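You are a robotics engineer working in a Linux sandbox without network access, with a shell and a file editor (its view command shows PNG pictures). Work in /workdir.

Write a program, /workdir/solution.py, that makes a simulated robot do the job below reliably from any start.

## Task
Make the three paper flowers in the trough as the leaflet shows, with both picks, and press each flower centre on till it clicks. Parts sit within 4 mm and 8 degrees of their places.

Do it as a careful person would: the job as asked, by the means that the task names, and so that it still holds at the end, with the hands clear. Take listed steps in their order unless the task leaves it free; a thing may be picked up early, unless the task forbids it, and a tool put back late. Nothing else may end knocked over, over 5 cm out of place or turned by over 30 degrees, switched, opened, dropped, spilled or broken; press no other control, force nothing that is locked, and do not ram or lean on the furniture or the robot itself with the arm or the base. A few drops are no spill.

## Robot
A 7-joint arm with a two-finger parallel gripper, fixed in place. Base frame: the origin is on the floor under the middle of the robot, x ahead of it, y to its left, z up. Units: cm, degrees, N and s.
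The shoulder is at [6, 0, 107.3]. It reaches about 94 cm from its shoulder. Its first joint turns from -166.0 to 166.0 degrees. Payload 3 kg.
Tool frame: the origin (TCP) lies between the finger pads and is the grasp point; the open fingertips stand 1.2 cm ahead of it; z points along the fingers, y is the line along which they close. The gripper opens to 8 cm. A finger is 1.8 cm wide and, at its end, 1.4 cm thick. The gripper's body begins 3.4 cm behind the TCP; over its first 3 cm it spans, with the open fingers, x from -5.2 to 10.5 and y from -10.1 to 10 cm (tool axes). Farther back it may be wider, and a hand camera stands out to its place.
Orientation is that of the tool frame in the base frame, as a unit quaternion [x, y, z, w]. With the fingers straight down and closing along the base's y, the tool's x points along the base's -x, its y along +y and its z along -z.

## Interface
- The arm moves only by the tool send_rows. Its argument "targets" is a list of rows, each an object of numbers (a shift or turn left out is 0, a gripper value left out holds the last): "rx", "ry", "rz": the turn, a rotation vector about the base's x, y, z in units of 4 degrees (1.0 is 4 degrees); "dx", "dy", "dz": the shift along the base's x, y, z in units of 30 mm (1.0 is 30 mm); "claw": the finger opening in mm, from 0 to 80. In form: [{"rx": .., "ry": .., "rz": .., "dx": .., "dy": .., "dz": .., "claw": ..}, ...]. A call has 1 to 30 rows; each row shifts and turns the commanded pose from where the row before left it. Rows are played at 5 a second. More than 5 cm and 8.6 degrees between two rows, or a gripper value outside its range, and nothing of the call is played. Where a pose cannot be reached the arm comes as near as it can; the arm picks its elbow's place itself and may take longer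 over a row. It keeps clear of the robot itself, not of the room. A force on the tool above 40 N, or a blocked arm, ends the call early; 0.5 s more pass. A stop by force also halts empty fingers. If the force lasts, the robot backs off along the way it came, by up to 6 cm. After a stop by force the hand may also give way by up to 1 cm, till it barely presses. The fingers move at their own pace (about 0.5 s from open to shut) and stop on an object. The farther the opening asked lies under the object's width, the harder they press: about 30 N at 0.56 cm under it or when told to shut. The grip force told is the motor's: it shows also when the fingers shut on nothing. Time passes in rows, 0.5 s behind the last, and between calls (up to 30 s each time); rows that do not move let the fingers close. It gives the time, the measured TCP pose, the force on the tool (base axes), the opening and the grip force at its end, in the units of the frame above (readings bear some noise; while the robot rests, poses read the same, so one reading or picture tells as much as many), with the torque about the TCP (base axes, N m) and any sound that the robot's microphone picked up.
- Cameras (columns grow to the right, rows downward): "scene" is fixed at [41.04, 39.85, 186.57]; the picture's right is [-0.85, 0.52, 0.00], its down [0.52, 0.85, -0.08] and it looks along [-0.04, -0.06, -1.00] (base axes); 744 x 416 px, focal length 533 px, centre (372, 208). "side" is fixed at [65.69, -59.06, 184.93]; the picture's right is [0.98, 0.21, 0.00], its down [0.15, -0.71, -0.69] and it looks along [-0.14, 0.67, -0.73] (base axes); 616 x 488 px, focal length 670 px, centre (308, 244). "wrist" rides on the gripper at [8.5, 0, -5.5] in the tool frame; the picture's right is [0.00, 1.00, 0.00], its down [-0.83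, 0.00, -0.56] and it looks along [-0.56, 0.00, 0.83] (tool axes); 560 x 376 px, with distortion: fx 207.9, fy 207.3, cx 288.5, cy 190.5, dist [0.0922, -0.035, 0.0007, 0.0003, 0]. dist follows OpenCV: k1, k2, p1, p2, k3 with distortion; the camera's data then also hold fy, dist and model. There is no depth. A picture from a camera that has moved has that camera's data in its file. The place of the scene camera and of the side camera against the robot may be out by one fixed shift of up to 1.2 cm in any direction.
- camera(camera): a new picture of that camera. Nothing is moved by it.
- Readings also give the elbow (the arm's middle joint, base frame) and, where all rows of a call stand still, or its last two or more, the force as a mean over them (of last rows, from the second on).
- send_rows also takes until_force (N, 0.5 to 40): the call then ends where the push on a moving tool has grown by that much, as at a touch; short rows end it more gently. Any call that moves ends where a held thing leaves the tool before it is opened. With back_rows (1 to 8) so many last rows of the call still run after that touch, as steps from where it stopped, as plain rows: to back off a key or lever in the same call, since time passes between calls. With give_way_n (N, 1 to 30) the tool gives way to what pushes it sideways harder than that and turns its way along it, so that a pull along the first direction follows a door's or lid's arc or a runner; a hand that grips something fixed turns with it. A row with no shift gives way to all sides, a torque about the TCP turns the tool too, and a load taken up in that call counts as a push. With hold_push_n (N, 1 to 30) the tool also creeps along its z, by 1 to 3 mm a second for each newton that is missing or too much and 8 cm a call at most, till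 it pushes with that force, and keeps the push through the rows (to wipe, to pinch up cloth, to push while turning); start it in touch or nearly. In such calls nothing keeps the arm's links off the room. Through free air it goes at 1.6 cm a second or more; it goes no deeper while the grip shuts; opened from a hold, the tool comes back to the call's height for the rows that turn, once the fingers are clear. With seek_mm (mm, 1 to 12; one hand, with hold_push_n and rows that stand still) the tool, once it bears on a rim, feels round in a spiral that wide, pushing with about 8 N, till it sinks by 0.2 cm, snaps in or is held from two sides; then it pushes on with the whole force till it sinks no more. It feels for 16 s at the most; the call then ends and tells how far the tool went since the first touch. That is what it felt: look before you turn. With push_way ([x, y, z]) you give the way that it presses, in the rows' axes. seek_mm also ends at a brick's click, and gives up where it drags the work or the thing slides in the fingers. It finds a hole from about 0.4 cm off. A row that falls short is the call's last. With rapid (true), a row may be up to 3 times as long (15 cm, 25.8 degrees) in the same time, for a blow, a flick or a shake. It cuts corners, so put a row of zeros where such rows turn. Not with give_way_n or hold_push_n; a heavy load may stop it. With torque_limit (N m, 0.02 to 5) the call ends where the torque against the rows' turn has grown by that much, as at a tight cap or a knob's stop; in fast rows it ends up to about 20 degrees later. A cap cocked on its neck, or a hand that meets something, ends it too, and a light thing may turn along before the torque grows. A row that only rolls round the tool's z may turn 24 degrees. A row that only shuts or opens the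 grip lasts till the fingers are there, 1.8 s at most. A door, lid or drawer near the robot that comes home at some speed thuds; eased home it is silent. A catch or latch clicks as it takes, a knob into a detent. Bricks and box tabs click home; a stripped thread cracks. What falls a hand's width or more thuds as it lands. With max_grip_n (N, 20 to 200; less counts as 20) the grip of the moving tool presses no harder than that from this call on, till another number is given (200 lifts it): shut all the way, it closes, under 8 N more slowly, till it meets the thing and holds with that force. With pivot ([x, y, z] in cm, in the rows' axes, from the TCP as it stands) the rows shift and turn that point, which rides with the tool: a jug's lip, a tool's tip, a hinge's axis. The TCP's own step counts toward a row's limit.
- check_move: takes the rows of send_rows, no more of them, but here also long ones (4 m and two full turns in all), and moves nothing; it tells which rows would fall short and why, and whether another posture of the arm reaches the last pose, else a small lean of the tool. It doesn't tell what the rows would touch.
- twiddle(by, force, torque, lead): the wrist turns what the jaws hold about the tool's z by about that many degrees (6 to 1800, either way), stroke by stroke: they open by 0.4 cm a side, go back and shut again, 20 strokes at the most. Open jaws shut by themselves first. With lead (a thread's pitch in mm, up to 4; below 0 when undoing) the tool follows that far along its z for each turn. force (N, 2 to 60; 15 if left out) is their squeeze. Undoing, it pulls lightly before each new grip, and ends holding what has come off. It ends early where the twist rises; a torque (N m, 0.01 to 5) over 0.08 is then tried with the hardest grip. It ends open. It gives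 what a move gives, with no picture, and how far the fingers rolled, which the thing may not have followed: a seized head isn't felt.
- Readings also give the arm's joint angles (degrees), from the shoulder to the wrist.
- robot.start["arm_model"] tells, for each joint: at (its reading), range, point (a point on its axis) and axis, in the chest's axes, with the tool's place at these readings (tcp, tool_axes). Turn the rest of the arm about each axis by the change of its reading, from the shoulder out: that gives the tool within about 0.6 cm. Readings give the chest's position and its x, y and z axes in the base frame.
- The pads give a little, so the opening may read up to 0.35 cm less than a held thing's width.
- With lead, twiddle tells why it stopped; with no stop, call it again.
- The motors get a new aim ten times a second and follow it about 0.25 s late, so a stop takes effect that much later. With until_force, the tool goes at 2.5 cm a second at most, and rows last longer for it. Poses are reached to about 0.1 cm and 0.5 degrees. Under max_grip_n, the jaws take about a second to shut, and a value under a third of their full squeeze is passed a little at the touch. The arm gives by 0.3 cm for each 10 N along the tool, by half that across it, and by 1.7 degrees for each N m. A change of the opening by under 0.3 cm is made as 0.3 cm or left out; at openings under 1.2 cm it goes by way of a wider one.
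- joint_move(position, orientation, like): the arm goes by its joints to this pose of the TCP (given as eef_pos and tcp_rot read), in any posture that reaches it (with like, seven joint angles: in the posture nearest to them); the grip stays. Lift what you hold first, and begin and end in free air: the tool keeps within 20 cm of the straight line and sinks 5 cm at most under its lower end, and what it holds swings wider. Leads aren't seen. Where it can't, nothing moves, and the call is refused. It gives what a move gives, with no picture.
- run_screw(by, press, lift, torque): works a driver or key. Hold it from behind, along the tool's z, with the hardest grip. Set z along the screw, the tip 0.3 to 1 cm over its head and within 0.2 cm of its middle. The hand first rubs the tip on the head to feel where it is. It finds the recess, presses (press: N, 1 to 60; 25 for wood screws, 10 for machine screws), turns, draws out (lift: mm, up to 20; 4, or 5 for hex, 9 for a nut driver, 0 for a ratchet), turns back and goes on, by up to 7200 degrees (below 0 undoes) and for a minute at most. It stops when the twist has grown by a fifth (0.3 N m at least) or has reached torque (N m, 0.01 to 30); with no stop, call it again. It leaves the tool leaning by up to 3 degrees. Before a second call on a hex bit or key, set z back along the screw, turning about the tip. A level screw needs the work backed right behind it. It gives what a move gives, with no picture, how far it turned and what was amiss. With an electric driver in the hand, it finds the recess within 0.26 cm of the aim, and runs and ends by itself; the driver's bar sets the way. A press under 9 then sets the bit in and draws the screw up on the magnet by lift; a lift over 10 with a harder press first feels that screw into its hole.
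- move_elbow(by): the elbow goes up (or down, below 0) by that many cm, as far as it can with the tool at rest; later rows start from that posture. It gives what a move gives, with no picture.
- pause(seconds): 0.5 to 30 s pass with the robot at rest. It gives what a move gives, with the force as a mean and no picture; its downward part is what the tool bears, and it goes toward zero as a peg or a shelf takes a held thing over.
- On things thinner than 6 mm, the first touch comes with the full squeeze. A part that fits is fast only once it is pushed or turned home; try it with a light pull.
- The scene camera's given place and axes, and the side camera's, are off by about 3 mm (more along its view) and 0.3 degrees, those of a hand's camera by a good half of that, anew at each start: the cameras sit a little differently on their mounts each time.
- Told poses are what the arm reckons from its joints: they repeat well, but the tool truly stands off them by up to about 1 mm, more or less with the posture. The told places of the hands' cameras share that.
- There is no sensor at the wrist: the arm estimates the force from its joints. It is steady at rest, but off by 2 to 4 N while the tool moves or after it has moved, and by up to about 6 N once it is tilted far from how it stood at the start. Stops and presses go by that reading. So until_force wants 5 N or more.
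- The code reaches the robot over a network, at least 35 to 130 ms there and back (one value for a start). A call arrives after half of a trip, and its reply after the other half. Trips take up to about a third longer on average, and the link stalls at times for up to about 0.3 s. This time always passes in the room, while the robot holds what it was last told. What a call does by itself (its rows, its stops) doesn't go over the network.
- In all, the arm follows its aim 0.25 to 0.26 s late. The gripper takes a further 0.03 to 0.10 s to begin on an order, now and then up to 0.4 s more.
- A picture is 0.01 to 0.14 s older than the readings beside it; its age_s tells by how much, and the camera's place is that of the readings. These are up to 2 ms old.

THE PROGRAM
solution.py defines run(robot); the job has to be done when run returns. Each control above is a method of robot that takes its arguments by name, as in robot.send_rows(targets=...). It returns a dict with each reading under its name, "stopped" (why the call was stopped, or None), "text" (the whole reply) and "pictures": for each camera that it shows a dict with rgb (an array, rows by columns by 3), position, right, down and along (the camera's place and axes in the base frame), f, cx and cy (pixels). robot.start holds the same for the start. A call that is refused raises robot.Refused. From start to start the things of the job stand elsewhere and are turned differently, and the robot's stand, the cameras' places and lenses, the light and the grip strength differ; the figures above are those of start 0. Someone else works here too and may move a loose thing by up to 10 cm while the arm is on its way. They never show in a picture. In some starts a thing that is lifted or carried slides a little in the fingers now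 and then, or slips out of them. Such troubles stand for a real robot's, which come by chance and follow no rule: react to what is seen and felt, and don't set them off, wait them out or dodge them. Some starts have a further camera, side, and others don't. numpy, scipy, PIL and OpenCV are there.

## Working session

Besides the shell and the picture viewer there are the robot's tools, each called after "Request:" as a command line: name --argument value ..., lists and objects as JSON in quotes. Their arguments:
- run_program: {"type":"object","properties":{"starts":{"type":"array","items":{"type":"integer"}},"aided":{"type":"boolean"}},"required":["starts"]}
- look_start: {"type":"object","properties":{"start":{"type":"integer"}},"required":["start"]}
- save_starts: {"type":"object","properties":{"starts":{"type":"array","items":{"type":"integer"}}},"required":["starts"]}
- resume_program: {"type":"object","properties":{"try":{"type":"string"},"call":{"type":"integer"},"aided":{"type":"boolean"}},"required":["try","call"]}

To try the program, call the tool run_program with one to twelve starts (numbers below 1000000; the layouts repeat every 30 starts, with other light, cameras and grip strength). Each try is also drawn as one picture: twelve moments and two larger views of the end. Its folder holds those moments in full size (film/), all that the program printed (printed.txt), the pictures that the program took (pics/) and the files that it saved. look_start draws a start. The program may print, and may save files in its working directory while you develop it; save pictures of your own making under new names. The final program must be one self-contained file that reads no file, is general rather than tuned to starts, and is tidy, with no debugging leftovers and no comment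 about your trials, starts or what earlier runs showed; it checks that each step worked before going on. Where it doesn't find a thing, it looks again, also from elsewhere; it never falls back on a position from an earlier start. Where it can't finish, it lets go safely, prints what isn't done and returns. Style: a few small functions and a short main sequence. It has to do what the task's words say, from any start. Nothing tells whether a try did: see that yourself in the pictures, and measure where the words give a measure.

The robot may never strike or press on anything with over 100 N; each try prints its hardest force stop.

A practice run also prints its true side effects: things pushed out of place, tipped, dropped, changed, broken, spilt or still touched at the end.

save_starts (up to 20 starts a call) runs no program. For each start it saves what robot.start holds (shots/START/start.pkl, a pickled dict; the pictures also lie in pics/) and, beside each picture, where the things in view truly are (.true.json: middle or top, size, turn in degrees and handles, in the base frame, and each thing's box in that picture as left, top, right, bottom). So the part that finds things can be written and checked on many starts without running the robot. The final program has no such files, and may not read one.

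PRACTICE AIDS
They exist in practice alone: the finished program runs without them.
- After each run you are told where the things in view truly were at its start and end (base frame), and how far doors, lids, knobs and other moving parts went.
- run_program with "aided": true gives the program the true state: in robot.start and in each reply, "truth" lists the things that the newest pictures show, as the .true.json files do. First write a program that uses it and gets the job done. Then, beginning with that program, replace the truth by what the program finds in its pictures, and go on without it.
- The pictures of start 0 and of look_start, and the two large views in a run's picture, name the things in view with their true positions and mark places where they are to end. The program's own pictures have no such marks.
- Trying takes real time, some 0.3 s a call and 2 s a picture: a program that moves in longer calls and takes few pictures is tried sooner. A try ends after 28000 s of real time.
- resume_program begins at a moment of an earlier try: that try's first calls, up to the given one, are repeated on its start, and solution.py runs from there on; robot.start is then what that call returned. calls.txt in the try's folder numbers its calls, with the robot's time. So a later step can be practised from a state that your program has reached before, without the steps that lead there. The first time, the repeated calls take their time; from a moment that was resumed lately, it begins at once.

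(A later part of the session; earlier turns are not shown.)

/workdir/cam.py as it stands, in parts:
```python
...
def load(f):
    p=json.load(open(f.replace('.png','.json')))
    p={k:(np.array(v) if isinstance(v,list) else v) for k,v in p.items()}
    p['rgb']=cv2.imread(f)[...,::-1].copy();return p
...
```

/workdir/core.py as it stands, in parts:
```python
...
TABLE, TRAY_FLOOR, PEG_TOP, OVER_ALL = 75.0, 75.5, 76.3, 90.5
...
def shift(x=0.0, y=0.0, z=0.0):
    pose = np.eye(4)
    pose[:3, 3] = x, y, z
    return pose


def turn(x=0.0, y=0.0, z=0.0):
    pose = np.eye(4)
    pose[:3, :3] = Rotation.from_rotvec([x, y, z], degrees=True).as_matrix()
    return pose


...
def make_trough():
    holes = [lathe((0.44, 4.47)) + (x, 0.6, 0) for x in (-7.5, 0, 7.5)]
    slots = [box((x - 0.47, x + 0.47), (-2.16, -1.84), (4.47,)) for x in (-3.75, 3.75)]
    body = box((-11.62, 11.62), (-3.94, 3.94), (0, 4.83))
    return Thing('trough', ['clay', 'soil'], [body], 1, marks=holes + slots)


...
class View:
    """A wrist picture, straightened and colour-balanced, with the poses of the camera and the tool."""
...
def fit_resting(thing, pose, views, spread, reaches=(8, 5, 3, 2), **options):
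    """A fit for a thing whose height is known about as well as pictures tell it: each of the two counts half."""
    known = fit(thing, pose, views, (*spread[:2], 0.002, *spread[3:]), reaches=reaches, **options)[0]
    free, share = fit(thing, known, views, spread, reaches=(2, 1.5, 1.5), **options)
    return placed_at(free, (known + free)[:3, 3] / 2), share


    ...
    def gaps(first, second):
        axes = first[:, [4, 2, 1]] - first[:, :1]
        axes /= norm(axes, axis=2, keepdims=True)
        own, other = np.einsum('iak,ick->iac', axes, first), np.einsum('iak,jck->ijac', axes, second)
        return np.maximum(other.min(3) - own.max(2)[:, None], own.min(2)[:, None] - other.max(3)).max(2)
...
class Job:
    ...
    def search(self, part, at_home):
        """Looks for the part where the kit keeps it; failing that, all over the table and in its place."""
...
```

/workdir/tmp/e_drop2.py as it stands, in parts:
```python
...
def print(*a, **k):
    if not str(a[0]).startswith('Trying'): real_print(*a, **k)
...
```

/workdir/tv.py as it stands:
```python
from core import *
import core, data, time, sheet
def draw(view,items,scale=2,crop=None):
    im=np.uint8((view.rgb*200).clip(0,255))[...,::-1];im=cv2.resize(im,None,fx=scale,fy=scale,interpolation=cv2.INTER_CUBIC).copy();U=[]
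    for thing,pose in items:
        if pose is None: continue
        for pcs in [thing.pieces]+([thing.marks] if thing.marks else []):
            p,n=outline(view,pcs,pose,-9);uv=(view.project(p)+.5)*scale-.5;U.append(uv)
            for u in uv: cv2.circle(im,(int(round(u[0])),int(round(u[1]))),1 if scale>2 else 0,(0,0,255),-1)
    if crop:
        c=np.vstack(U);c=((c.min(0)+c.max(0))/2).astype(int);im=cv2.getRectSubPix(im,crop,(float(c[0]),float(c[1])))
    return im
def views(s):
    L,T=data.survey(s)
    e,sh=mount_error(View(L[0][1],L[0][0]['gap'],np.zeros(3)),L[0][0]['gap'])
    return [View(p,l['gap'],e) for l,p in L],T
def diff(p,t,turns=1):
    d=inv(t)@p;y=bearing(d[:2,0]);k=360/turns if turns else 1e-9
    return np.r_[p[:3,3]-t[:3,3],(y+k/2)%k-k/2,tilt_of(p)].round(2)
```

View /workdir/tmp/v.jpg

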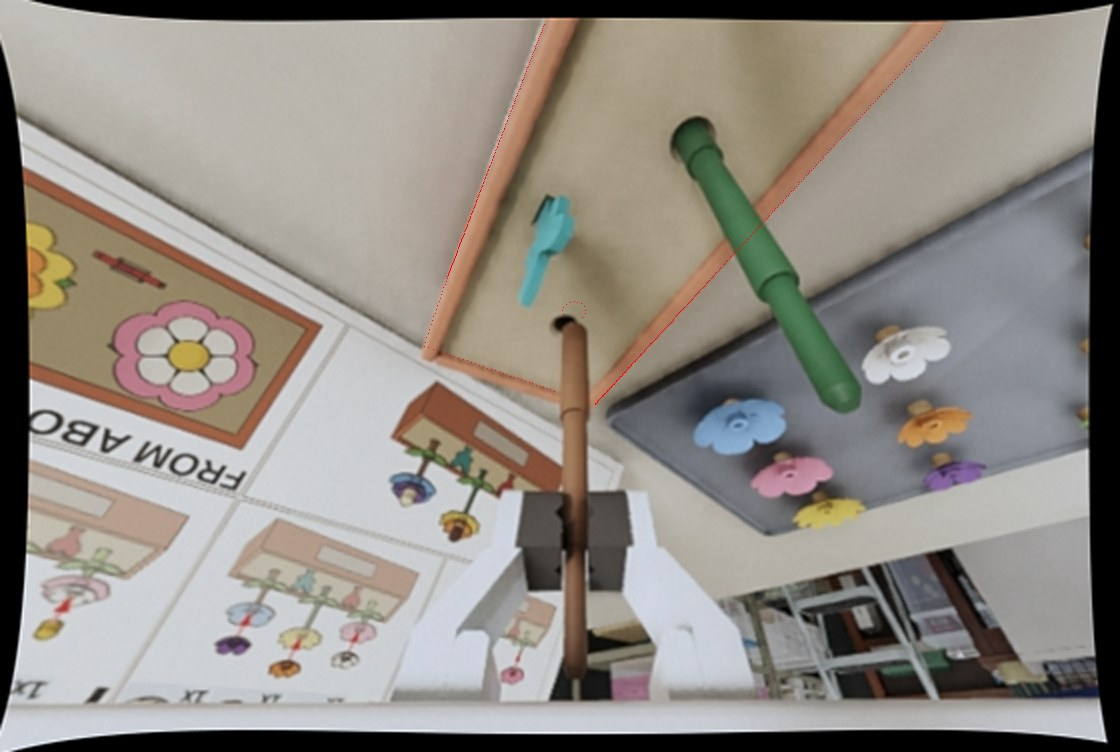

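```bash
cd /workdir && L=runs/054_start151/log.txt; n=$(grep -n "TROUBLE" $L | head -1 | cut -d: -f1); sed -n "$((n-42)),$((n+32))p" $L | cut -c1-170; ls runs/054_start151/pics | head -4
```

```text
 p69 close green leaves 0.97 [12.02 62.1  76.3 ] yaw 160.7 tilt 0.5 
    #301 t358 n3 [12.07 62.05 81.16] h161 e[ 0.02  0.02 -0.04] F[-1.0, 0.2, 0.3] gap 3.7 0.1
    #302 t359 n1 [12.02 62.02 81.17] h161 e[-0.03 -0.01 -0.03] F[-1.0, 0.2, 0.4] gap 3.7 0.0
 p70 close green leaves 0.97 [12.01 62.13 76.28] yaw 160.7 tilt 0.5 
    #304 t360 n1 [11.91 62.14 79.16] h161 e[-0.1   0.02 -0.02] F[-0.2, 0.1, 1.1] gap 2.52 0.1
    #305 t361 n2 [11.92 62.17 77.19] h161 e[-0.09  0.05  0.01] F[-0.3, -0.3, -0.4] gap 2.23 0.1
    #306 t364 n9 [11.96 62.14 77.17] h161 e[-0.05  0.02 -0.01] F[-0.7, 0.4, -1.8] gap 2.23 0.1
    #307 t365 n1 [11.96 62.15 77.17] h161 e[-0.05  0.03 -0.01] F[-0.8, 0.4, -1.9] gap 1.35 18.4
 p71 rest green leaves 0.94 [ 0.09 -0.01  0.89] change [ 0.02 -0.01  0.  ] 
    #309 t367 n5 [11.98 62.1  80.89] h161 e[-0.03 -0.02  0.01] F[-0.8, 0.5, -1.1] gap 1.35 18.9
    #310 t371 n14 [35.73 40.48 80.86] h96 e[-0.02 -0.   -0.02] F[0.0, -0.7, -0.2] gap 1.3 20.8
    #311 t372 n4 [35.69 40.44 91.67] h96 e[-0.06 -0.04 -0.03] F[-0.7, -0.5, -0.1] gap 1.3 21.3
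    #312 t374 n5 [38.79 34.45 91.67] h72 e[-0.07  0.03 -0.03] F[0.1, 1.0, 0.9] gap 1.3 21.2
    #313 t375 n1 [38.77 34.48 91.36] h72 e[-0.09  0.06 -0.05] F[-0.1, 1.4, 1.6] gap 1.3 20.5
 p72 held green leaves 1.00 [ 0.08 -0.    0.97] change [0.01 0.   0.08] [ 0.98  2.09 15.25] 
 p72 base trough 0.96 [48.87 38.64 75.  ] yaw -129.3 tilt 0.0 
 p72 stem light brown stem 0.93 [44.58 32.46 77.1 ] yaw -129.3 tilt 0.4 
    #315 t376 n1 [38.79 34.41 91.66] h72 e[-0.07 -0.01 -0.04] F[-0.3, 1.5, 0.0] gap 1.3 20.8
    #316 t378 n4 [44.59 32.54 91.63] h86 e[-0.07 -0.   -0.07] F[-0.4, -0.4, -0.4] gap 1.3 21.0
    #317 t378 n1 [44.57 32.54 89.31] h86 e[-0.09 -0.   -0.06] F[-0.4, 0.9, 1.1] gap 1.3 20.1
    #318 t381 n9 [44.61 32.53 89.29] h87 e[-0.05 -0.01 -0.08] F[-0.8, 0.5, -1.2] gap 1.3 20.4
 p73 held green leaves 1.00 [ 0.08 -0.    0.97] change [ 0. -0.  0.] [0.3  0.15 0.02] 
 p73 base trough 0.96 [48.89 38.63 74.95] yaw -129.3 tilt 0.1 
 p73 stem light brown stem 0.93 [44.61 32.44 77.05] yaw -129.3 tilt 0.3 
miss [ 0.   -0.01 -0.  ] [-0.27  0.3  -0.36]
    #320 t384 n13 [44.58 32.5  84.4 ] h87 e[-0.08 -0.03  0.02] F[-0.8, 0.9, 0.2] gap 1.3 19.9
    #321 t390 n1 [44.57 32.5  84.41] h87 e[-0.09 -0.03  0.03] F[-1.0, 1.1, 0.4] gap 1.73 0.0
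    #322 t391 n1 [44.36 32.48 84.35] h87 e[-0.3  -0.05 -0.03] F[-5.8, -0.7, 0.0] gap 3.75 0.0
    #323 t392 n4 [44.63 32.52 87.32] h87 e[-0.03 -0.01 -0.06] F[-1.1, -0.6, 0.2] gap 3.83 0.0
    #324 t394 n2 [44.59 32.54 91.64] h87 e[-0.07  0.01 -0.06] F[-0.1, 0.9, -1.8] gap 3.83 0.1
    #325 t396 n10 [42.98 31.17 92.99] h40 e[-0.05  0.04 -0.01] F[-1.5, 1.0, -0.1] gap 7.95 0.0
 p74 base trough 0.96 [48.99 38.58 74.97] yaw -128.4 tilt 0.1 
 p74 stem light brown stem 0.91 [44.8  32.33 77.07] yaw -128.4 tilt 0.4 
 p74 check green leaves 0.25 [44.87 32.33 85.26] yaw -111.6 tilt 0.5 
    #327 t399 n8 [44.43 30.33 93.  ] h80 e[-0.03  0.04 -0.  ] F[-2.0, 1.0, -0.1] gap 7.95 0.0
 p75 base trough 0.97 [49.07 38.51 75.02] yaw -128.5 tilt 0.0 
 p75 stem light brown stem 1.00 [44.87 32.26 77.12] yaw -128.5 tilt 0.0 
 p75 check green leaves 0.11 [44.91 32.26 87.08] yaw -151.3 tilt 1.0 
    #329 t404 n17 [42.71 32.28 92.99] h-0 e[-0.09  0.   -0.01] F[-1.2, -0.7, 1.5] gap 7.95 0.1
 p76 base trough 0.82 [48.91 38.5  75.  ] yaw -128.3 tilt 0.1 
 p76 stem light brown stem 0.97 [44.74 32.24 77.1 ] yaw -128.3 tilt 0.6 
 p76 check green leaves 0.03 [44.8  32.3  86.44] yaw -81.7 tilt 0.7 
TROUBLE the green leaves is not in its place
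    #331 t408 n1 [42.72 32.27 92.99] h0 e[-0.08 -0.01 -0.01] F[-1.0, -0.8, 1.5] gap 1.6 16.1
 p77 held green leaves 0.69 [0.15 0.   0.74] change [ 0.06  0.   -0.23] [-0.77 11.65  0.87] 
    #333 t410 n1 [42.72 32.27 92.99] h0 e[-0.08 -0.01 -0.01] F[-1.0, -0.7, 1.5] gap 1.45 14.1
 p78 held green leaves 0.78 [0.15 0.02 0.82] change [0.   0.02 0.08] [-0.97  0.09 -3.71] 
    #335 t411 n1 [42.73 32.28 94.48] h0 e[-0.07  0.   -0.02] F[-0.2, 0.8, -1.0] gap 1.35 17.9
    #336 t416 n20 [38.75 32.79 91.64] h85 e[-0.11 -0.04 -0.06] F[-0.1, 0.1, -0.3] gap 1.35 17.4
    #337 t416 n1 [38.78 32.77 91.29] h84 e[-0.08 -0.06 -0.07] F[0.3, -0.1, -1.1] gap 1.35 17.4
 p79 held green leaves 0.87 [ 0.15 -0.    0.7 ] change [ 0.   -0.02 -0.12] [0.72 0.36 2.41] 
 p79 base trough 0.92 [49.05 38.59 75.01] yaw -128.6 tilt 0.1 
 p79 stem light brown stem 0.90 [44.84 32.34 77.11] yaw -128.6 tilt 0.1 
    #339 t417 n1 [38.77 32.77 91.69] h84 e[-0.09 -0.06 -0.01] F[0.8, 0.1, -1.5] gap 1.35 17.4
    #340 t419 n3 [44.79 32.31 91.61] h87 e[-0.06  0.01 -0.09] F[-1.5, 0.6, -2.0] gap 1.35 17.5
    #341 t420 n1 [44.75 32.33 89.08] h87 e[-0.1   0.03 -0.05] F[-1.3, 0.3, 0.9] gap 1.35 17.4
    #342 t422 n9 [44.78 32.28 89.08] h87 e[-0.07 -0.02 -0.05] F[-1.4, 1.8, -1.5] gap 1.35 17.2
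 p80 held green leaves 0.89 [ 0.15 -0.01  0.7 ] change [ 0. -0.  0.] [ 0.05  0.03 -0.08] 
 p80 base trough 0.95 [49.05 38.56 74.99] yaw -128.5 tilt 0.1 
 p80 stem light brown stem 0.91 [44.86 32.32 77.09] yaw -128.5 tilt 0.1 
miss [0.03 0.02 0.03] [-0.36  0.03 -0.27]
    #344 t426 n13 [44.83 32.33 84.23] h87 e[-0.05  0.01 -0.01] F[-1.9, -1.3, -1.6] gap 1.35 17.7
    #345 t426 n1 [44.8  32.33 84.24] h87 e[-0.08  0.01 -0.  ] F[-2.8, -0.9, -1.2] gap 2.23 0.1
    #346 t428 n1 [44.66 32.31 84.19] h87 e[-0.22 -0.01 -0.05] F[-6.3, -1.6, -0.7] gap 3.75 0.1
    #347 t429 n4 [44.77 32.32 87.2 ] h87 e[-0.11  0.   -0.04] F[-0.8, 0.8, -0.4] gap 3.83 0.0
    #348 t430 n2 [44.83 32.3  91.69] h87 e[-0.05 -0.02 -0.01] F[0.0, -0.4, 0.4] gap 3.83 0.0
    #349 t433 n13 [43.21 31.01 92.94] h40 e[-0.05  0.01 -0.06] F[1.2, -0.4, 0.3] gap 8.0 0.0
 p81 base trough 0.99 [49.24 38.46 74.97] yaw -126.6 tilt 0.0 
 p81 stem light brown stem 0.90 [45.25 32.08 77.07] yaw -126.6 tilt 0.6 
 p81 check green leaves 0.24 [45.32 32.09 85.21] yaw -107.6 tilt 0.6 
    #351 t436 n8 [44.83 30.01 92.96] h79 e[-0.08 -0.03 -0.04] F[-0.6, 1.0, 0.5] gap 8.0 0.0
 p82 base trough 0.95 [49.36 38.41 75.02] yaw -126.7 tilt 0.0 
 p82 stem light brown stem 0.90 [45.35 32.04 77.12] yaw -126.7 tilt 0.2 
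 p82 check green leaves 0.11 [45.34 32.03 86.98] yaw -146.5 tilt 0.9 
    #353 t441 n17 [43.2  32.05 92.94] h-1 e[-0.07 -0.02 -0.06] F[-0.9, 0.8, 0.5] gap 8.0 0.0
000_scene.json
000_scene.png
000_side.json
000_side.png
```

```bash
cd /workdir && python3 tmp/crop.py 054_start151/d073_held.jpg 054_start151/d074_place.jpg 054_start151/d077_held.jpg 054_start151/d080_held.jpg; cat tmp/crop.py
```

```text
import sys
from PIL import Image
# usage: crop.py file:x0,y0,x1,y1 ...
ims=[]
for a in sys.argv[1:]:
    f,_,b=a.partition(':'); im=Image.open(f if f.startswith(('/','tmp')) else 'runs/'+f).convert('RGB')
    if b: im=im.crop(tuple(map(int,b.split(','))))
    k=min(560/im.width,480/im.height); ims.append(im.resize((int(im.width*k),int(im.height*k)),Image.LANCZOS))
W=2 if len(ims)>1 else 1; H=max(i.height for i in ims)
o=Image.new('RGB',(560*W,H*((len(ims)+W-1)//W)))
for k,i in enumerate(ims): o.paste(i,(560*(k%W),H*(k//W)))
o.save('tmp/v.png')
```

View /workdir/tmp/v.png

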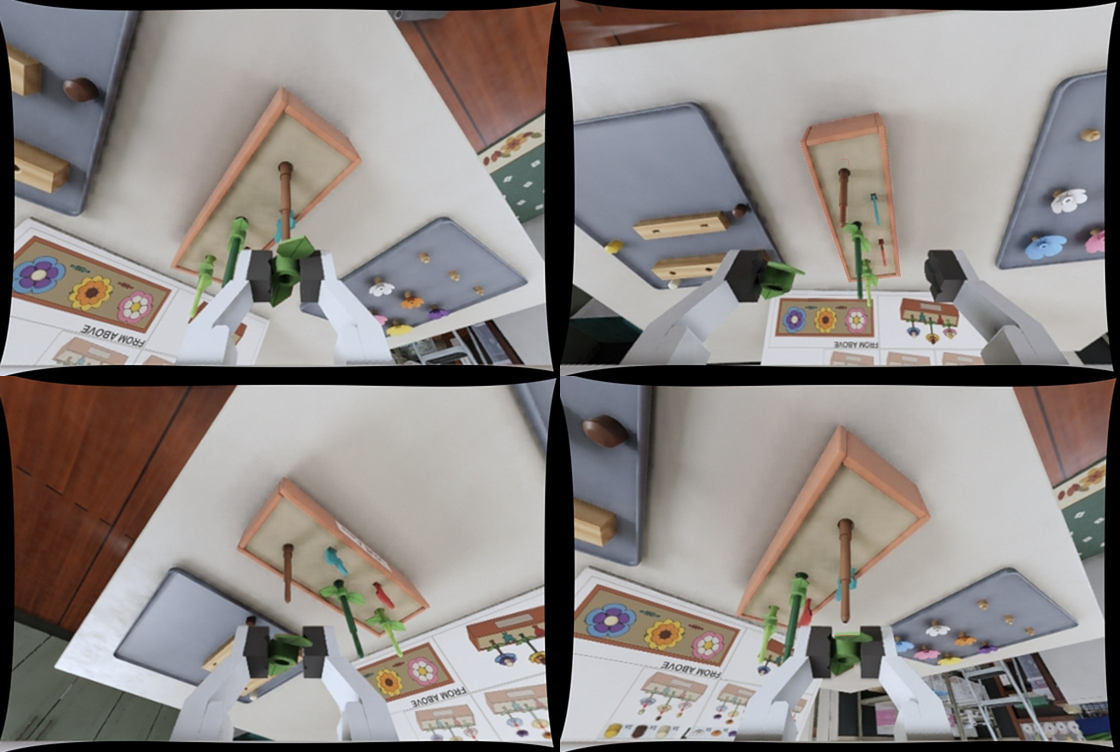

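```bash
cd /workdir && cat > tmp/leafturn.py <<'E'
import glob,re
import numpy as np
n=0
for d in sorted(glob.glob('runs/0[3-9]*')):
    try: L=open(d+'/log.txt').read().split('\n')
    except: continue
    for i,l in enumerate(L):
        if ' rest green leaves' in l:
            n+=1; h=re.search(r'\[(.*?)\]',l).group(1); gaps=[]; res=''; ch=None
            for m in L[i-1:i+60]:
                g=re.search(r'gap ([\d.]+) ([\d.]+)',m)
                if g and float(g.group(2))>8 and ch is None: gaps.append(float(g.group(1)))
                if ' held green' in m and ch is None:
                    v=re.findall(r'\[(.*?)\]',m); ch=[np.array(x.split(),float) for x in v[1:3]]
                if m.startswith(('TROUBLE','sits','DROP')): res=m[:50]; break
            if ch and (np.linalg.norm(ch[1])>6 or np.linalg.norm(ch[0])>.15 or gaps and min(gaps)<1.32) and 'DROP' not in res: print(d[5:],h,gaps[:1],gaps[-1:],ch[0],ch[1],res)
print(n)
E
python3 tmp/leafturn.py | awk '!/054_start151/ || !s++' | cut -c1-170 | tail -40; L=runs/054_start153/log.txt; n=$(grep -n "TROUBLE" $L | head -1 | cut -d: -f1); sed -n "$((n-30)),$((n+40))p" $L | grep -v "^    #.*n[0-9]* .*gap [0-9.]* [0-9.]*$" | cut -c1-230
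```

```text
034_start21 -0.03  0.01  1.29 [1.34] [1.34] [0.02 0.   0.06] [1.36 2.06 8.08] sits green leaves -0.03 -0.9
034_start3 0.05 0.   1.25 [1.32] [1.32] [ 0.02 -0.02 -0.05] [-0.99  1.34 -8.24] sits green leaves 0.02 -1.4
034_start3 0.05 0.   1.27 [1.32] [1.32] [-0.23  0.   -0.02] [ -0. -20.  -0.] TROUBLE the green leaves is not in the hand
038_start67 0.13 0.   1.29 [1.34] [1.34] [ 0.01  0.03 -0.02] [ 0.4   1.23 -6.65] sits green leaves 0.04 14.0
043_start124  0.16 -0.01  1.33 [1.33] [1.31] [ 0.01 -0.   -0.07] [0.04 0.49 7.27] sits green leaves -0.01 0.6
043_start125 -0.16 -0.01  1.24 [1.32] [1.32] [ 0.02 -0.    0.2 ] [ 1.33  1.55 -5.28] sits green leaves 0.01 0.4
044_start108 -0.42  0.02  1.43 [1.31] [1.31] [-0.   -0.01  0.1 ] [ 0.39 -0.19 -0.09] sits green leaves 0.02 0.4
044_start127 0.05 0.01 0.92 [1.34] [1.31] [ 0.11 -0.01 -0.15] [-0.73 16.46  0.6 ] TROUBLE the green leaves is not in the hand
044_start129 0.15 0.   1.58 [1.3] [1.3] [0.03 0.02 0.02] [0.41 1.59 0.83] sits green leaves -0.07 0.3
044_start129 0.11 0.01 1.55 [1.3] [1.3] [0.02 0.01 0.02] [0.64 1.39 0.34] sits green leaves 0.02 2.9
049_start132 0.22 0.   0.94 [1.33] [1.3] [0.   0.01 0.01] [-0.36  0.38 13.52] TROUBLE the green leaves is not in its place
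049_start142 0.05 0.   0.93 [1.36] [1.36] [-0.    0.01 -0.49] [  0.12  -1.64 -13.59] TROUBLE the green leaves is not in the hand
049_start142 -0.02  0.01  0.86 [1.36] [1.33] [ 0.01 -0.    0.1 ] [ 1.7   1.21 -7.96] sits green leaves -0.04 -5.6
051_start139  0.15 -0.    0.93 [1.34] [1.34] [ 0.01 -0.02  0.  ] [0.34 1.73 6.7 ] sits green leaves 0.05 0.5
051_start141 0.1  0.   0.86 [1.33] [1.33] [ 0.   -0.    0.05] [0.03 0.24 7.74] sits green leaves -0.02 1.5
054_start151  0.09 -0.01  0.89 [1.35] [1.3] [0.01 0.   0.08] [ 0.98  2.09 15.25] TROUBLE the green leaves is not in its place
054_start153 0.06 0.   0.94 [1.34] [1.34] [ 0.01 -0.04  0.02] [-0.83  1.3   7.08] sits green leaves -0.09 9.4
054_start154 -0.   -0.01  0.9  [1.33] [1.33] [ 0.   -0.03  0.05] [-0.16  0.63  6.75] sits green leaves -0.04 6.1
287
 p234 found cream centre 0.27 [85.01 29.57 75.07] yaw -1.3 tilt 0.0 
 p236 close cream centre 0.70 [85.17 29.66 74.83] yaw -0.2 tilt 0.0 
 p238 found cream centre 0.19 [85.14 29.66 74.92] yaw -0.7 tilt 0.0 
 p240 close cream centre 0.72 [84.42 29.85 75.61] yaw 83.3 tilt 90.0 
 p242 found cream centre 0.19 [43.19 38.97 79.38] yaw 172.0 tilt 90.0 
 p244 close cream centre 0.55 [42.6  39.86 80.16] yaw 77.6 tilt 90.0 
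#1056 PLAN cream centre 35.00 None
draw 180 1.4
#1056 PLAN cream centre 35.00 None
draw 140 1.4
#1056 PLAN cream centre 35.00 None
draw -140 0.4
#1056 PLAN cream centre 35.00 None
draw 90 1.4
#1056 PLAN cream centre 35.00 None
draw -90 0.0
#1056 PLAN cream centre 35.00 None
TROUBLE no room to take the cream centre
 p245 racks 0.97 [68.78 13.03 74.98] yaw 134.0 tilt 0.0 
 p247 found cream centre 0.11 [51.06 59.75 76.25] yaw 53.0 tilt 90.0 
    #1064 t1474 n14 [47.   46.32 93.53] h53 e[ -5.86 -12.24   1.83] F[0.1, 0.0, 0.8] gap 8.01 0.1 out of reach, approached as far as the arm can: row 7 (row 7: joint 1 at its end (1 is at the shoulder); short [163.8, -77.6, -89.3,
    #1065 t1475 n8 [47.08 46.36 93.58] h53 e[ -5.78 -12.2    1.88] F[0.4, 1.0, 0.6] gap 8.01 0.0 out of reach, approached as far as the arm can: row 1 (row 1: joint 1 at its end (1 is at the shoulder); short [163.9, -76.6, -89.8, 
    #1066 t1476 n8 [47.1  46.32 93.6 ] h53 e[ -5.76 -12.24   1.9 ] F[-1.1, 0.9, 0.3] gap 8.01 0.0 out of reach, approached as far as the arm can: row 1 (row 1: joint 1 at its end (1 is at the shoulder); short [163.5, -76.7, -89.8,
    #1067 t1477 n8 [47.18 46.32 93.57] h53 e[ -5.68 -12.24   1.87] F[-0.7, 1.2, 0.5] gap 8.01 0.1 out of reach, approached as far as the arm can: row 1 (row 1: joint 1 at its end (1 is at the shoulder); short [163.5, -76.8, -89.8,
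TROUBLE a pose is out of reach
 p248 racks 0.96 [68.79 13.07 74.97] yaw 134.0 tilt 0.0 
    #1071 t1484 n17 [52.88 44.74 96.87] h16 e[  4.65 -14.09   1.87] F[0.9, -0.6, -0.9] gap 8.01 0.1 out of reach, approached as far as the arm can: row 11 (row 11: joint 1 at its end (1 is at the shoulder); sho [163.7, -73.5, -89.
    #1072 t1485 n5 [52.9  44.72 96.86] h16 e[  4.67 -14.11   1.86] F[-0.1, -0.7, -0.8] gap 8.01 0.1 out of reach, approached as far as the arm can: row 1 (row 1: joint 1 at its end (1 is at the shoulder); short [163.6, -73.6, -89.
    #1073 t1486 n5 [52.9  44.72 96.86] h16 e[  4.67 -14.11   1.86] F[-0.2, -0.7, -0.8] gap 8.01 0.0 out of reach, approached as far as the arm can: row 1 (row 1: joint 1 at its end (1 is at the shoulder); short [163.7, -73.6, -89.
    #1074 t1486 n5 [52.89 44.81 96.83] h15 e[  4.66 -14.02   1.83] F[-0.3, -0.1, -0.6] gap 8.01 0.1 out of reach, approached as far as the arm can: row 1 (row 1: joint 1 at its end (1 is at the shoulder); short [163.8, -73.5, -89.
TROUBLE a pose is out of reach
 p249 racks 0.96 [68.77 13.06 74.96] yaw 133.9 tilt 0.0 
    #1078 t1494 n17 [52.69 44.95 96.8 ] h16 e[  4.46 -13.88   1.8 ] F[-0.6, -0.8, 1.0] gap 8.01 0.1 out of reach, approached as far as the arm can: row 11 (row 11: joint 1 at its end (1 is at the shoulder); sho [163.7, -72.2, -90.
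    #1079 t1494 n5 [52.79 44.88 96.8 ] h16 e[  4.56 -13.95   1.8 ] F[-1.0, -0.2, 0.9] gap 8.01 0.0 out of reach, approached as far as the arm can: row 1 (row 1: joint 1 at its end (1 is at the shoulder); short [163.5, -70.8, -91.6
    #1080 t1495 n5 [52.79 44.88 96.8 ] h16 e[  4.56 -13.95   1.8 ] F[-1.3, -0.3, 0.9] gap 8.01 0.0 out of reach, approached as far as the arm can: row 1 (row 1: joint 1 at its end (1 is at the shoulder); short [163.5, -70.8, -91.6
    #1081 t1496 n5 [52.81 44.98 96.81] h16 e[  4.58 -13.85   1.81] F[-0.6, 0.1, -1.0] gap 8.01 0.0 out of reach, approached as far as the arm can: row 1 (row 1: joint 1 at its end (1 is at the shoulder); short [163.8, -70.8, -91.7
TROUBLE a pose is out of reach
 p250 racks 0.99 [68.84 13.05 74.99] yaw 134.0 tilt 0.0 
    #1085 t1503 n17 [52.72 44.81 96.77] h15 e[  4.49 -14.02   1.77] F[0.9, 0.5, 0.4] gap 8.01 0.0 out of reach, approached as far as the arm can: row 11 (row 11: joint 1 at its end (1 is at the shoulder); sho [164.0, -70.3, -92.0,
    #1086 t1504 n5 [52.71 44.82 96.77] h16 e[  4.48 -14.01   1.77] F[0.4, -1.2, 0.3] gap 8.01 0.0 out of reach, approached as far as the arm can: row 1 (row 1: joint 1 at its end (1 is at the shoulder); short [163.6, -70.5, -91.9,
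    #1087 t1505 n5 [52.81 44.82 96.74] h16 e[  4.58 -14.01   1.74] F[-0.1, 0.3, -1.8] gap 8.01 0.1 out of reach, approached as far as the arm can: row 1 (row 1: joint 1 at its end (1 is at the shoulder); short [163.6, -70.5, -91.9
    #1088 t1505 n5 [52.8  44.82 96.74] h16 e[  4.57 -14.01   1.74] F[-0.1, 0.3, -1.6] gap 8.01 0.0 out of reach, approached as far as the arm can: row 1 (row 1: joint 1 at its end (1 is at the shoulder); short [163.6, -70.5, -91.9
TROUBLE a pose is out of reach
 p251 racks 0.95 [68.79 13.05 74.98] yaw 133.9 tilt 0.0 
    #1092 t1512 n17 [52.68 44.84 96.79] h16 e[  4.45 -13.99   1.79] F[1.6, 0.0, 0.6] gap 8.01 0.1 out of reach, approached as far as the arm can: row 11 (row 11: joint 1 at its end (1 is at the shoulder); sho [163.7, -71.7, -91.0,
    #1093 t1513 n5 [52.67 44.86 96.84] h16 e[  4.44 -13.97   1.84] F[0.2, 1.4, -0.6] gap 8.01 0.0 out of reach, approached as far as the arm can: row 1 (row 1: joint 1 at its end (1 is at the shoulder); short [163.6, -70.3, -91.8,
```

```bash
cd /workdir && L=runs/054_start153/log.txt; grep -n "cream centre\|racks" $L | sed -n '1,200p' | awk -F: '$1>700' | head -42 | cut -c1-120; tail -3 runs/054_start153/calls.txt; python3 tmp/crop.py 054_start153/d234_found_cream_centre.jpg 054_start153/d236_close_cream_centre.jpg 054_start153/d240_close_cream_centre.jpg 054_start153/d244_close_cream_centre.jpg
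```

```text
780: p136 racks 0.96 [72.03 14.21 74.98] yaw 134.3 tilt 0.0 
784: p138 found cream centre 0.28 [84.85 29.54 75.31] yaw -0.7 tilt 0.0 
802: p141 racks 0.97 [68.8  13.02 74.99] yaw 133.9 tilt 0.0 
806: p143 found cream centre 0.26 [85.11 29.66 74.9 ] yaw 1.5 tilt 0.0 
843: p149 racks 0.98 [68.85 13.05 74.99] yaw 134.0 tilt 0.0 
847: p151 found cream centre 0.15 [67.67 -8.16 75.51] yaw 135.1 tilt 90.0 
877: p157 racks 0.98 [68.82 13.05 74.99] yaw 134.0 tilt 0.0 
881: p159 found cream centre 0.17 [67.42 -7.87 75.77] yaw 131.9 tilt 90.1 
941: p169 racks 0.99 [68.82 13.03 74.99] yaw 133.9 tilt 0.0 
945: p171 found cream centre 0.14 [47.85 12.6  75.65] yaw 151.4 tilt 90.0 
1017: p184 racks 0.98 [68.83 13.06 75.  ] yaw 134.0 tilt 0.0 
1020: p186 found cream centre 0.13 [68.64 -6.32 76.65] yaw 133.1 tilt 90.0 
1026: p188 close cream centre 0.34 [69.91 -5.29 76.35] yaw -47.3 tilt 90.0 
1030: p190 found cream centre 0.18 [67.07 -7.55 76.33] yaw 121.8 tilt 90.0 
1036: p192 close cream centre 0.38 [67.36 -7.86 75.68] yaw 132.2 tilt 90.2 
1040: p194 found cream centre 0.13 [47.22 12.53 76.39] yaw 136.0 tilt 90.1 
1046: p196 close cream centre 0.36 [46.96 12.6  75.66] yaw 127.0 tilt 90.0 
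1050: p198 found cream centre 0.09 [66.87 31.8  75.45] yaw 116.1 tilt 90.0 
1053: p200 found cream centre 0.28 [85.23 29.75 74.81] yaw 1.1 tilt 0.0 
1056: p202 close cream centre 0.72 [85.94 29.75 75.46] yaw -89.6 tilt 90.0 
1059: p204 found cream centre 0.23 [85.1  29.66 75.09] yaw 0.1 tilt 0.0 
1062: p206 close cream centre 0.78 [84.38 29.82 75.77] yaw 82.3 tilt 90.0 
1065: p208 found cream centre 0.07 [64.18 26.27 76.17] yaw 0.5 tilt 0.0 
1068: p210 found cream centre 0.18 [48.12 65.93 75.94] yaw 44.4 tilt 90.0 
1074: p212 close cream centre 0.48 [48.16 65.61 75.54] yaw 45.8 tilt 90.0 
1078: p214 found cream centre 0.17 [47.73 65.55 76.55] yaw -140.4 tilt 90.0 
1084: p216 close cream centre 0.36 [47.75 65.36 76.27] yaw -149.9 tilt 90.0 
1088: p218 found cream centre 0.22 [64.24 18.72 76.54] yaw -135.8 tilt 90.0 
1094: p220 close cream centre 0.31 [63.28 19.75 77.27] yaw 37.3 tilt 90.0 
1098: p222 found cream centre 0.19 [78.88 17.08 76.89] yaw -137.5 tilt 90.0 
1104: p224 close cream centre 0.26 [78.72 16.95 77.04] yaw -144.7 tilt 90.0 
1108: p226 found cream centre 0.21 [66.59 26.64 78.9 ] yaw 38.2 tilt 90.0 
1114: p228 close cream centre 0.21 [67.79 25.53 79.43] yaw -139.8 tilt 90.1 
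1118: p230 found cream centre 0.24 [64.02 18.64 77.27] yaw -135.2 tilt 90.0 
1124: p232 close cream centre 0.32 [63.19 19.67 77.3 ] yaw 36.6 tilt 90.1 
1128: p234 found cream centre 0.27 [85.01 29.57 75.07] yaw -1.3 tilt 0.0 
1131: p236 close cream centre 0.70 [85.17 29.66 74.83] yaw -0.2 tilt 0.0 
1134: p238 found cream centre 0.19 [85.14 29.66 74.92] yaw -0.7 tilt 0.0 
1137: p240 close cream centre 0.72 [84.42 29.85 75.61] yaw 83.3 tilt 90.0 
1140: p242 found cream centre 0.19 [43.19 38.97 79.38] yaw 172.0 tilt 90.0 
1146: p244 close cream centre 0.55 [42.6  39.86 80.16] yaw 77.6 tilt 90.0 
1147:#1056 PLAN cream centre 35.00 None
1144 1585.1 s send_rows
1145 1586.1 s send_rows
1146 1587.1 s send_rows
```

View /workdir/tmp/v.png

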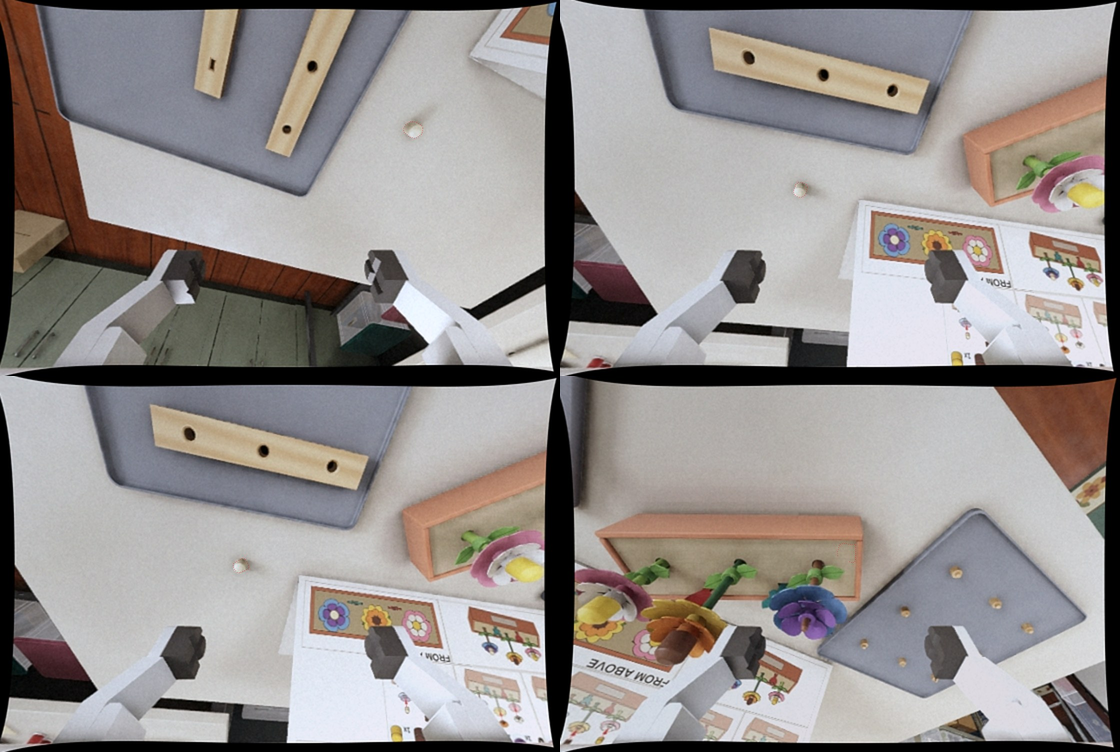

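```bash
cd /workdir && ls runs/054_start153/pics | sed -n '5,12p'; cat runs/054_start153/pics/$(ls runs/054_start153/pics | grep json | sed -n 8p); ls tmp/*.py | grep -v "/p[0-9]*.py" | tr '\n' ' '; ls *.py; du -sh runs; df -h . | tail -1; grep -n "def load\|def view" *.py tmp/*.py | head
```

```text
000_wrist.json
000_wrist.png
003_wrist.json
003_wrist.png
004_wrist.json
004_wrist.png
007_wrist.json
007_wrist.png
{"position": [58.43, 10.87, 106.51], "right": [-0.2029, 0.9792, 0.0072], "down": [0.8101, 0.1637, 0.5629], "along": [0.55, 0.12, -0.8265], "f": 207.9, "cx": 288.5, "cy": 190.5, "fy": 207.3, "dist": [0.0922, -0.035, 0.0007, 0.0003, 0], "model": "radial", "age_s": 0.111}tmp/all_t.py tmp/bias.py tmp/c2.py tmp/c3.py tmp/col.py tmp/crop.py tmp/e_drift.py tmp/e_drop.py tmp/e_drop2.py tmp/e_from.py tmp/e_hub.py tmp/e_j.py tmp/e_jaw.py tmp/e_leaf.py tmp/e_pinch.py tmp/e_pinch3.py tmp/e_pinch4.py tmp/e_rim.py tmp/e_x.py tmp/fails.py tmp/guide.py tmp/heavy.py tmp/lay.py tmp/leafturn.py tmp/m.py tmp/natdrops.py tmp/pinch.py tmp/pinchplot.py tmp/plan_t.py tmp/plan_u.py tmp/q.py tmp/rect.py tmp/relstat.py tmp/relstat2.py tmp/ringstat.py tmp/s21.py tmp/s21b.py tmp/s21c.py tmp/s21d.py tmp/s21e.py tmp/t.py tmp/t1.py tmp/t_lost.py tmp/t_path.py tmp/v1.py tmp/v21.py tmp/wb.py tmp/wb2.py bundle.py
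cam.py
core.py
data.py
dev.py
ed.py
rv.py
shapes.py
sheet.py
solution.py
st.py
t1.py
t2.py
t3.py
t4.py
t5.py
t6.py
truth.py
tv.py
vis.py
3.7G	runs
/dev/vda        252G  5.3G   76G   7% /
cam.py:2:def load(f):
core.py:903:        def views_of(place, height):
rv.py:4:def load(f, gap=8, err=np.zeros(3)):
solution.py:903:        def views_of(place, height):
tv.py:13:def views(s):
```

```bash
cd /workdir && cat rv.py; grep -n "camera" runs/054_start153/calls.txt | head -5; sed -n 1,8p runs/054_start153/log.txt | cut -c1-200; cat tmp/bias.py | head -30
```

```text
from core import *
import json, glob
from tv import draw
def load(f, gap=8, err=np.zeros(3)):
    j = json.load(open(f.replace('.png', '.json'))); j['rgb'] = cv2.imread(f)[..., ::-1]
    return View(j, gap, np.array(err))
def pics(run): return [f for f in sorted(glob.glob(f'runs/{run}/pics/*_wrist.png'))]
3:3 3.8 s camera
4:4 4.0 s camera
6:6 7.7 s camera
8:8 9.9 s camera
10:10 13.4 s camera
    #2 t4 n1 [ 32.28  27.46 113.02] h46 e[-0.04  0.05  0.02] F[-0.3, -0.5, 1.4] gap 8.01 0.1
table [53.98 40.29 75.01] yaw 171.0 tilt 0.0 [72.29 13.74 74.97] yaw 134.0 tilt 0.0 [31.76 59.25 74.99] yaw 134.7 tilt 0.0 [-0.06  0.18  0.1 ]
    #5 t8 n12 [ 62.13  44.53 103.95] h39 e[-0.06 -0.02 -0.05] F[-0.1, 0.5, -0.3] gap 8.01 0.0
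 p3 leaflet 0.90 [64.53 49.99 75.02] yaw -45.1 tilt 59.3 
    #7 t10 n5 [50.94 37.79 97.06] h40 e[-0.08 -0.01  0.06] F[-0.2, 0.6, -1.0] gap 8.01 0.2
 p4 trough 0.71 [53.83 40.35 75.03] yaw 171.0 tilt 0.0 
    #9 t13 n10 [ 66.73  12.58 101.08] h12 e[ 0.   -0.    0.08] F[1.5, -0.3, -0.6] gap 8.01 0.1
 p5 racks 0.88 [72.03 14.21 74.99] yaw 134.3 tilt 0.0 
import re, glob, sys, numpy as np
np.set_printoptions(suppress=True, precision=2, linewidth=200, sign=' ')
def vecs(l): return [np.array(v.split(), float) for v in re.findall(r'\[([^\]]*)\]', l) if ',' not in v]
for d in sorted(sum([glob.glob(f'runs/{p}*') for p in sys.argv[1:]], [])):
    L = open(d + '/log.txt').read().split('\n')
    me = [vecs(l)[-1] for l in L if l.startswith('table')]
    print(d, me[0] if me else '')
    h = 0; rest = None; out = []
    for i, l in enumerate(L):
        m = re.search(r' h(-?\d+) e', l)
        if m: h = float(m.group(1))
        if ' rest ' in l: rest = vecs(l)[0]; first = None
        if ' held ' in l and ('stem' in l or 'pick' in l) and rest is not None:
            v = vecs(l)
            if first is None: first = v[0]
            last, lasterr, name = v[0], v[-1], ' '.join(l.split()[2:5])
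        if ' base ' in l and rest is not None: base = vecs(l)[-1]
        if l.startswith('miss') and rest is not None and ('stem' in name or 'pick' in name) and not any(x.startswith('miss') for x in L[i+1:i+6]) and first is not None:
            a = np.array([np.cos(np.radians(h)), np.sin(np.radians(h))]); b = np.array([-a[1], a[0]])
            fail = any('TROUBLE' in x for x in L[i+1:i+5])
            print(f'   {name[:16]:16s} rest {rest} jump {first - rest} drift {last - first} along {(lasterr - base)[:2] @ a:5.2f} across {(lasterr - base)[:2] @ b:5.2f} z held {lasterr[2]:5.2f} base {base[2]:5.2f}', 'FAIL' * fail)
```

```bash
cd /workdir && cat > off.py <<'E'
from core import *
import json, glob, re
np.set_printoptions(suppress=True, precision=2, linewidth=200)
def vecs(l): return [np.array(v.split(), float) for v in re.findall(r'\[([^\]]*)\]', l) if ',' not in v]
class Run:
    def __init__(s, name):
        s.d = 'runs/' + name; s.L = open(s.d + '/log.txt').read().split('\n')
        s.calls = [int(l.split()[0]) for l in open(s.d + '/calls.txt') if 'camera' in l]
        s.err = [vecs(l)[-1] for l in s.L if l.startswith('table')][0]
        s.gaps = [(int(m.group(1)), float(m.group(2))) for m in (re.match(r' +#(\d+) .* gap ([\d.]+)', l) for l in s.L) if m]
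        s.whites = []
        for n in range(1, 8): s.whites.append(s.view(n).white)
    def view(s, n):
        c = s.calls[n - 1]; f = f'{s.d}/pics/{c:03d}_wrist'
        j = json.load(open(f + '.json')); j['rgb'] = cv2.imread(f + '.png')[..., ::-1]
        gap = ([8] + [g for k, g in s.gaps if k < c])[-1]
        return View(j, gap, s.err, s.whites)
    def lines(s, pat):
        for i, l in enumerate(s.L):
            m = re.match(r' p(\d+) (' + pat + r') (\d\.\d\d) \[(.*?)\] yaw (\S+) tilt (\S+)', l)
            if m: g = m.groups(); yield i, int(g[0]), g[1], float(g[-4]), np.array(g[-3].split(), float), float(g[-2]), float(g[-1])
def runs(*pats): return [Run(d[5:]) for p in pats for d in sorted(glob.glob(f'runs/{p}*'))]
E
cat > tmp/t_trough.py <<'E'
from off import *
rng = np.random.default_rng(0); res = {}
for r in runs('054', '049'):
    rows = list(r.lines('base trough'))
    if '151' in r.d: rows = rows[:25]
    ref = rows[:10] if '145' in r.d else rows
    true = shift(*np.median([x[4] for x in ref], 0)[:2], TABLE) @ turn(z=ref[0][5] + np.median([(x[5] - ref[0][5] + 180) % 360 - 180 for x in ref]))
    seen = sorted({x[1] for x in rows})
    out = []
    for n in seen[:14] + seen[14::6]:
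        v = r.view(n); start = shift(*rng.normal(0, .1, 2)) @ true
        e = []
        for colours in ['clay', 'soil'], ['clay']:
            t = make_trough(); t.colours = colours; t.marks = []
            pose, share = fit_resting(t, start, [v], (0.3, 0.3, 0.1, 0.1, 0.1, 2), (8, 5, 3, 2))
            e += [*(inv(true) @ pose)[:2, 3], share]
        out.append(e)
    out = np.array(out); print(r.d, 'old rms', np.sqrt((out[:, :2] ** 2).mean(0)), 'max', abs(out[:, :2]).max(0), 'share %.2f min %.2f' % (out[:, 2].mean(), out[:, 2].min()), '| new', np.sqrt((out[:, 3:5] ** 2).mean(0)), abs(out[:, 3:5]).max(0), '%.2f %.2f' % (out[:, 5].mean(), out[:, 5].min()))
E
python3 tmp/t_trough.py
```

```text
Traceback (most recent call last):
  File "/workdir/tmp/t_trough.py", line 3, in <module>
    for r in runs('054', '049'):
             ~~~~^^^^^^^^^^^^^^
  File "/workdir/off.py", line 22, in runs
    def runs(*pats): return [Run(d[5:]) for p in pats for d in sorted(glob.glob(f'runs/{p}*'))]
                             ~~~^^^^^^^
  File "/workdir/off.py", line 12, in __init__
    for n in range(1, 8): s.whites.append(s.view(n).white)
                                          ~~~~~~^^^
  File "/workdir/off.py", line 15, in view
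    j = json.load(open(f + '.json')); j['rgb'] = cv2.imread(f + '.png')[..., ::-1]
                  ~~~~^^^^^^^^^^^^^
FileNotFoundError: [Errno 2] No such file or directory: 'runs/054_start144/pics/006_wrist.json'
```

```bash
cd /workdir && ls runs/054_start144/pics | grep png | head -12 | tr '\n' ' '; grep camera runs/054_start144/calls.txt | head -10 | tr '\n' ' '; ls runs/054_start144/pics | grep -c wrist.png;  grep -c camera runs/054_start144/calls.txt
```

```text
000_scene.png 000_side.png 000_wrist.png 003_wrist.png 004_wrist.png 007_wrist.png 009_wrist.png 012_wrist.png 015_wrist.png 019_wrist.png 025_wrist.png 031_wrist.png 3 2.5 s camera 4 2.7 s camera 6 6.7 s camera 8 8.6 s camera 10 12.1 s camera 13 16.0 s camera 16 18.1 s camera 21 24.1 s camera 26 31.0 s camera 30 36.0 s camera 186
185
```

```bash
cd /workdir && python3 - <<'E'
s=open('off.py').read()
s=s.replace("f = f'{s.d}/pics/{c:03d}_wrist'", "f = s.files[n][:-4]").replace("        s.whites = []\n", "        s.whites = []; s.files = sorted(glob.glob(s.d + '/pics/*_wrist.png'), key=lambda f: int(f.split('/')[-1].split('_')[0]))\n")
open('off.py','w').write(s)
E
python3 tmp/t_trough.py
```

```text
Traceback (most recent call last):
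  File "/workdir/tmp/t_trough.py", line 3, in <module>
    for r in runs('054', '049'):
             ~~~~^^^^^^^^^^^^^^
  File "/workdir/off.py", line 22, in runs
    def runs(*pats): return [Run(d[5:]) for p in pats for d in sorted(glob.glob(f'runs/{p}*'))]
                             ~~~^^^^^^^
  File "/workdir/off.py", line 12, in __init__
    for n in range(1, 8): s.whites.append(s.view(n).white)
                                          ~~~~~~^^^
  File "/workdir/off.py", line 14, in view
    c = s.calls[n - 1]; f = s.files[n][:-4]
                            ~~~~~~~^^^
IndexError: list index out of range
```

```bash
cd /workdir && for d in runs/049* runs/051* runs/053* runs/054*; do echo -n "$d $(ls $d/pics 2>/dev/null | grep -c wrist.png); "; done; sed -i "s/^def runs.*/def runs(*pats): return [Run(d[5:]) for p in pats for d in sorted(glob.glob(f'runs\/{p}*')) if len(glob.glob(d + '\/pics\/*_wrist.png')) > 20]/" off.py; python3 tmp/t_trough.py
```

```text
runs/049_start132 0; runs/049_start133 0; runs/049_start134 0; runs/049_start135 0; runs/049_start136 0; runs/049_start137 0; runs/049_start138 0; runs/049_start139 0; runs/049_start140 0; runs/049_start141 0; runs/049_start142 0; runs/049_start143 0; runs/051_start132 0; runs/051_start139 0; runs/051_start141 0; runs/053_start1 759; runs/054_start144 186; runs/054_start145 106; runs/054_start146 180; runs/054_start147 185; runs/054_start148 179; runs/054_start149 172; runs/054_start150 181; runs/054_start151 182; runs/054_start152 200; runs/054_start153 259; runs/054_start154 211; runs/054_start155 179; runs/054_start144 old rms [0.08 0.03] max [0.3  0.08] share 0.80 min 0.53 | new [0.08 0.03] [0.3  0.08] 0.79 0.52
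runs/054_start145 old rms [0.17 0.04] max [0.66 0.13] share 0.89 min 0.57 | new [0.08 0.04] [0.13 0.08] 0.92 0.85
runs/054_start146 old rms [0.07 0.04] max [0.16 0.09] share 0.84 min 0.48 | new [0.07 0.04] [0.16 0.09] 0.84 0.48
runs/054_start147 old rms [0.05 0.05] max [0.14 0.13] share 0.78 min 0.49 | new [0.05 0.05] [0.14 0.1 ] 0.78 0.48
runs/054_start148 old rms [0.07 0.04] max [0.27 0.09] share 0.85 min 0.55 | new [0.06 0.04] [0.22 0.09] 0.85 0.55
runs/054_start149 old rms [0.05 0.05] max [0.09 0.08] share 0.84 min 0.56 | new [0.05 0.05] [0.09 0.08] 0.84 0.56
runs/054_start150 old rms [0.04 0.03] max [0.1  0.08] share 0.87 min 0.50 | new [0.04 0.03] [0.15 0.07] 0.86 0.50
runs/054_start151 old rms [0.05 0.02] max [0.07 0.05] share 0.96 min 0.87 | new [0.05 0.02] [0.07 0.05] 0.96 0.87
runs/054_start152 old rms [0.03 0.04] max [0.07 0.09] share 0.83 min 0.48 | new [0.03 0.04] [0.07 0.09] 0.83 0.48
runs/054_start153 old rms [0.04 0.04] max [0.08 0.1 ] share 0.84 min 0.51 | new [0.04 0.04] [0.08 0.1 ] 0.84 0.51
runs/054_start154 old rms [0.03 0.03] max [0.06 0.06] share 0.83 min 0.46 | new [0.03 0.03] [0.06 0.06] 0.83 0.46
runs/054_start155 old rms [0.05 0.07] max [0.14 0.28] share 0.79 min 0.35 | new [0.05 0.07] [0.14 0.28] 0.79 0.34
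```

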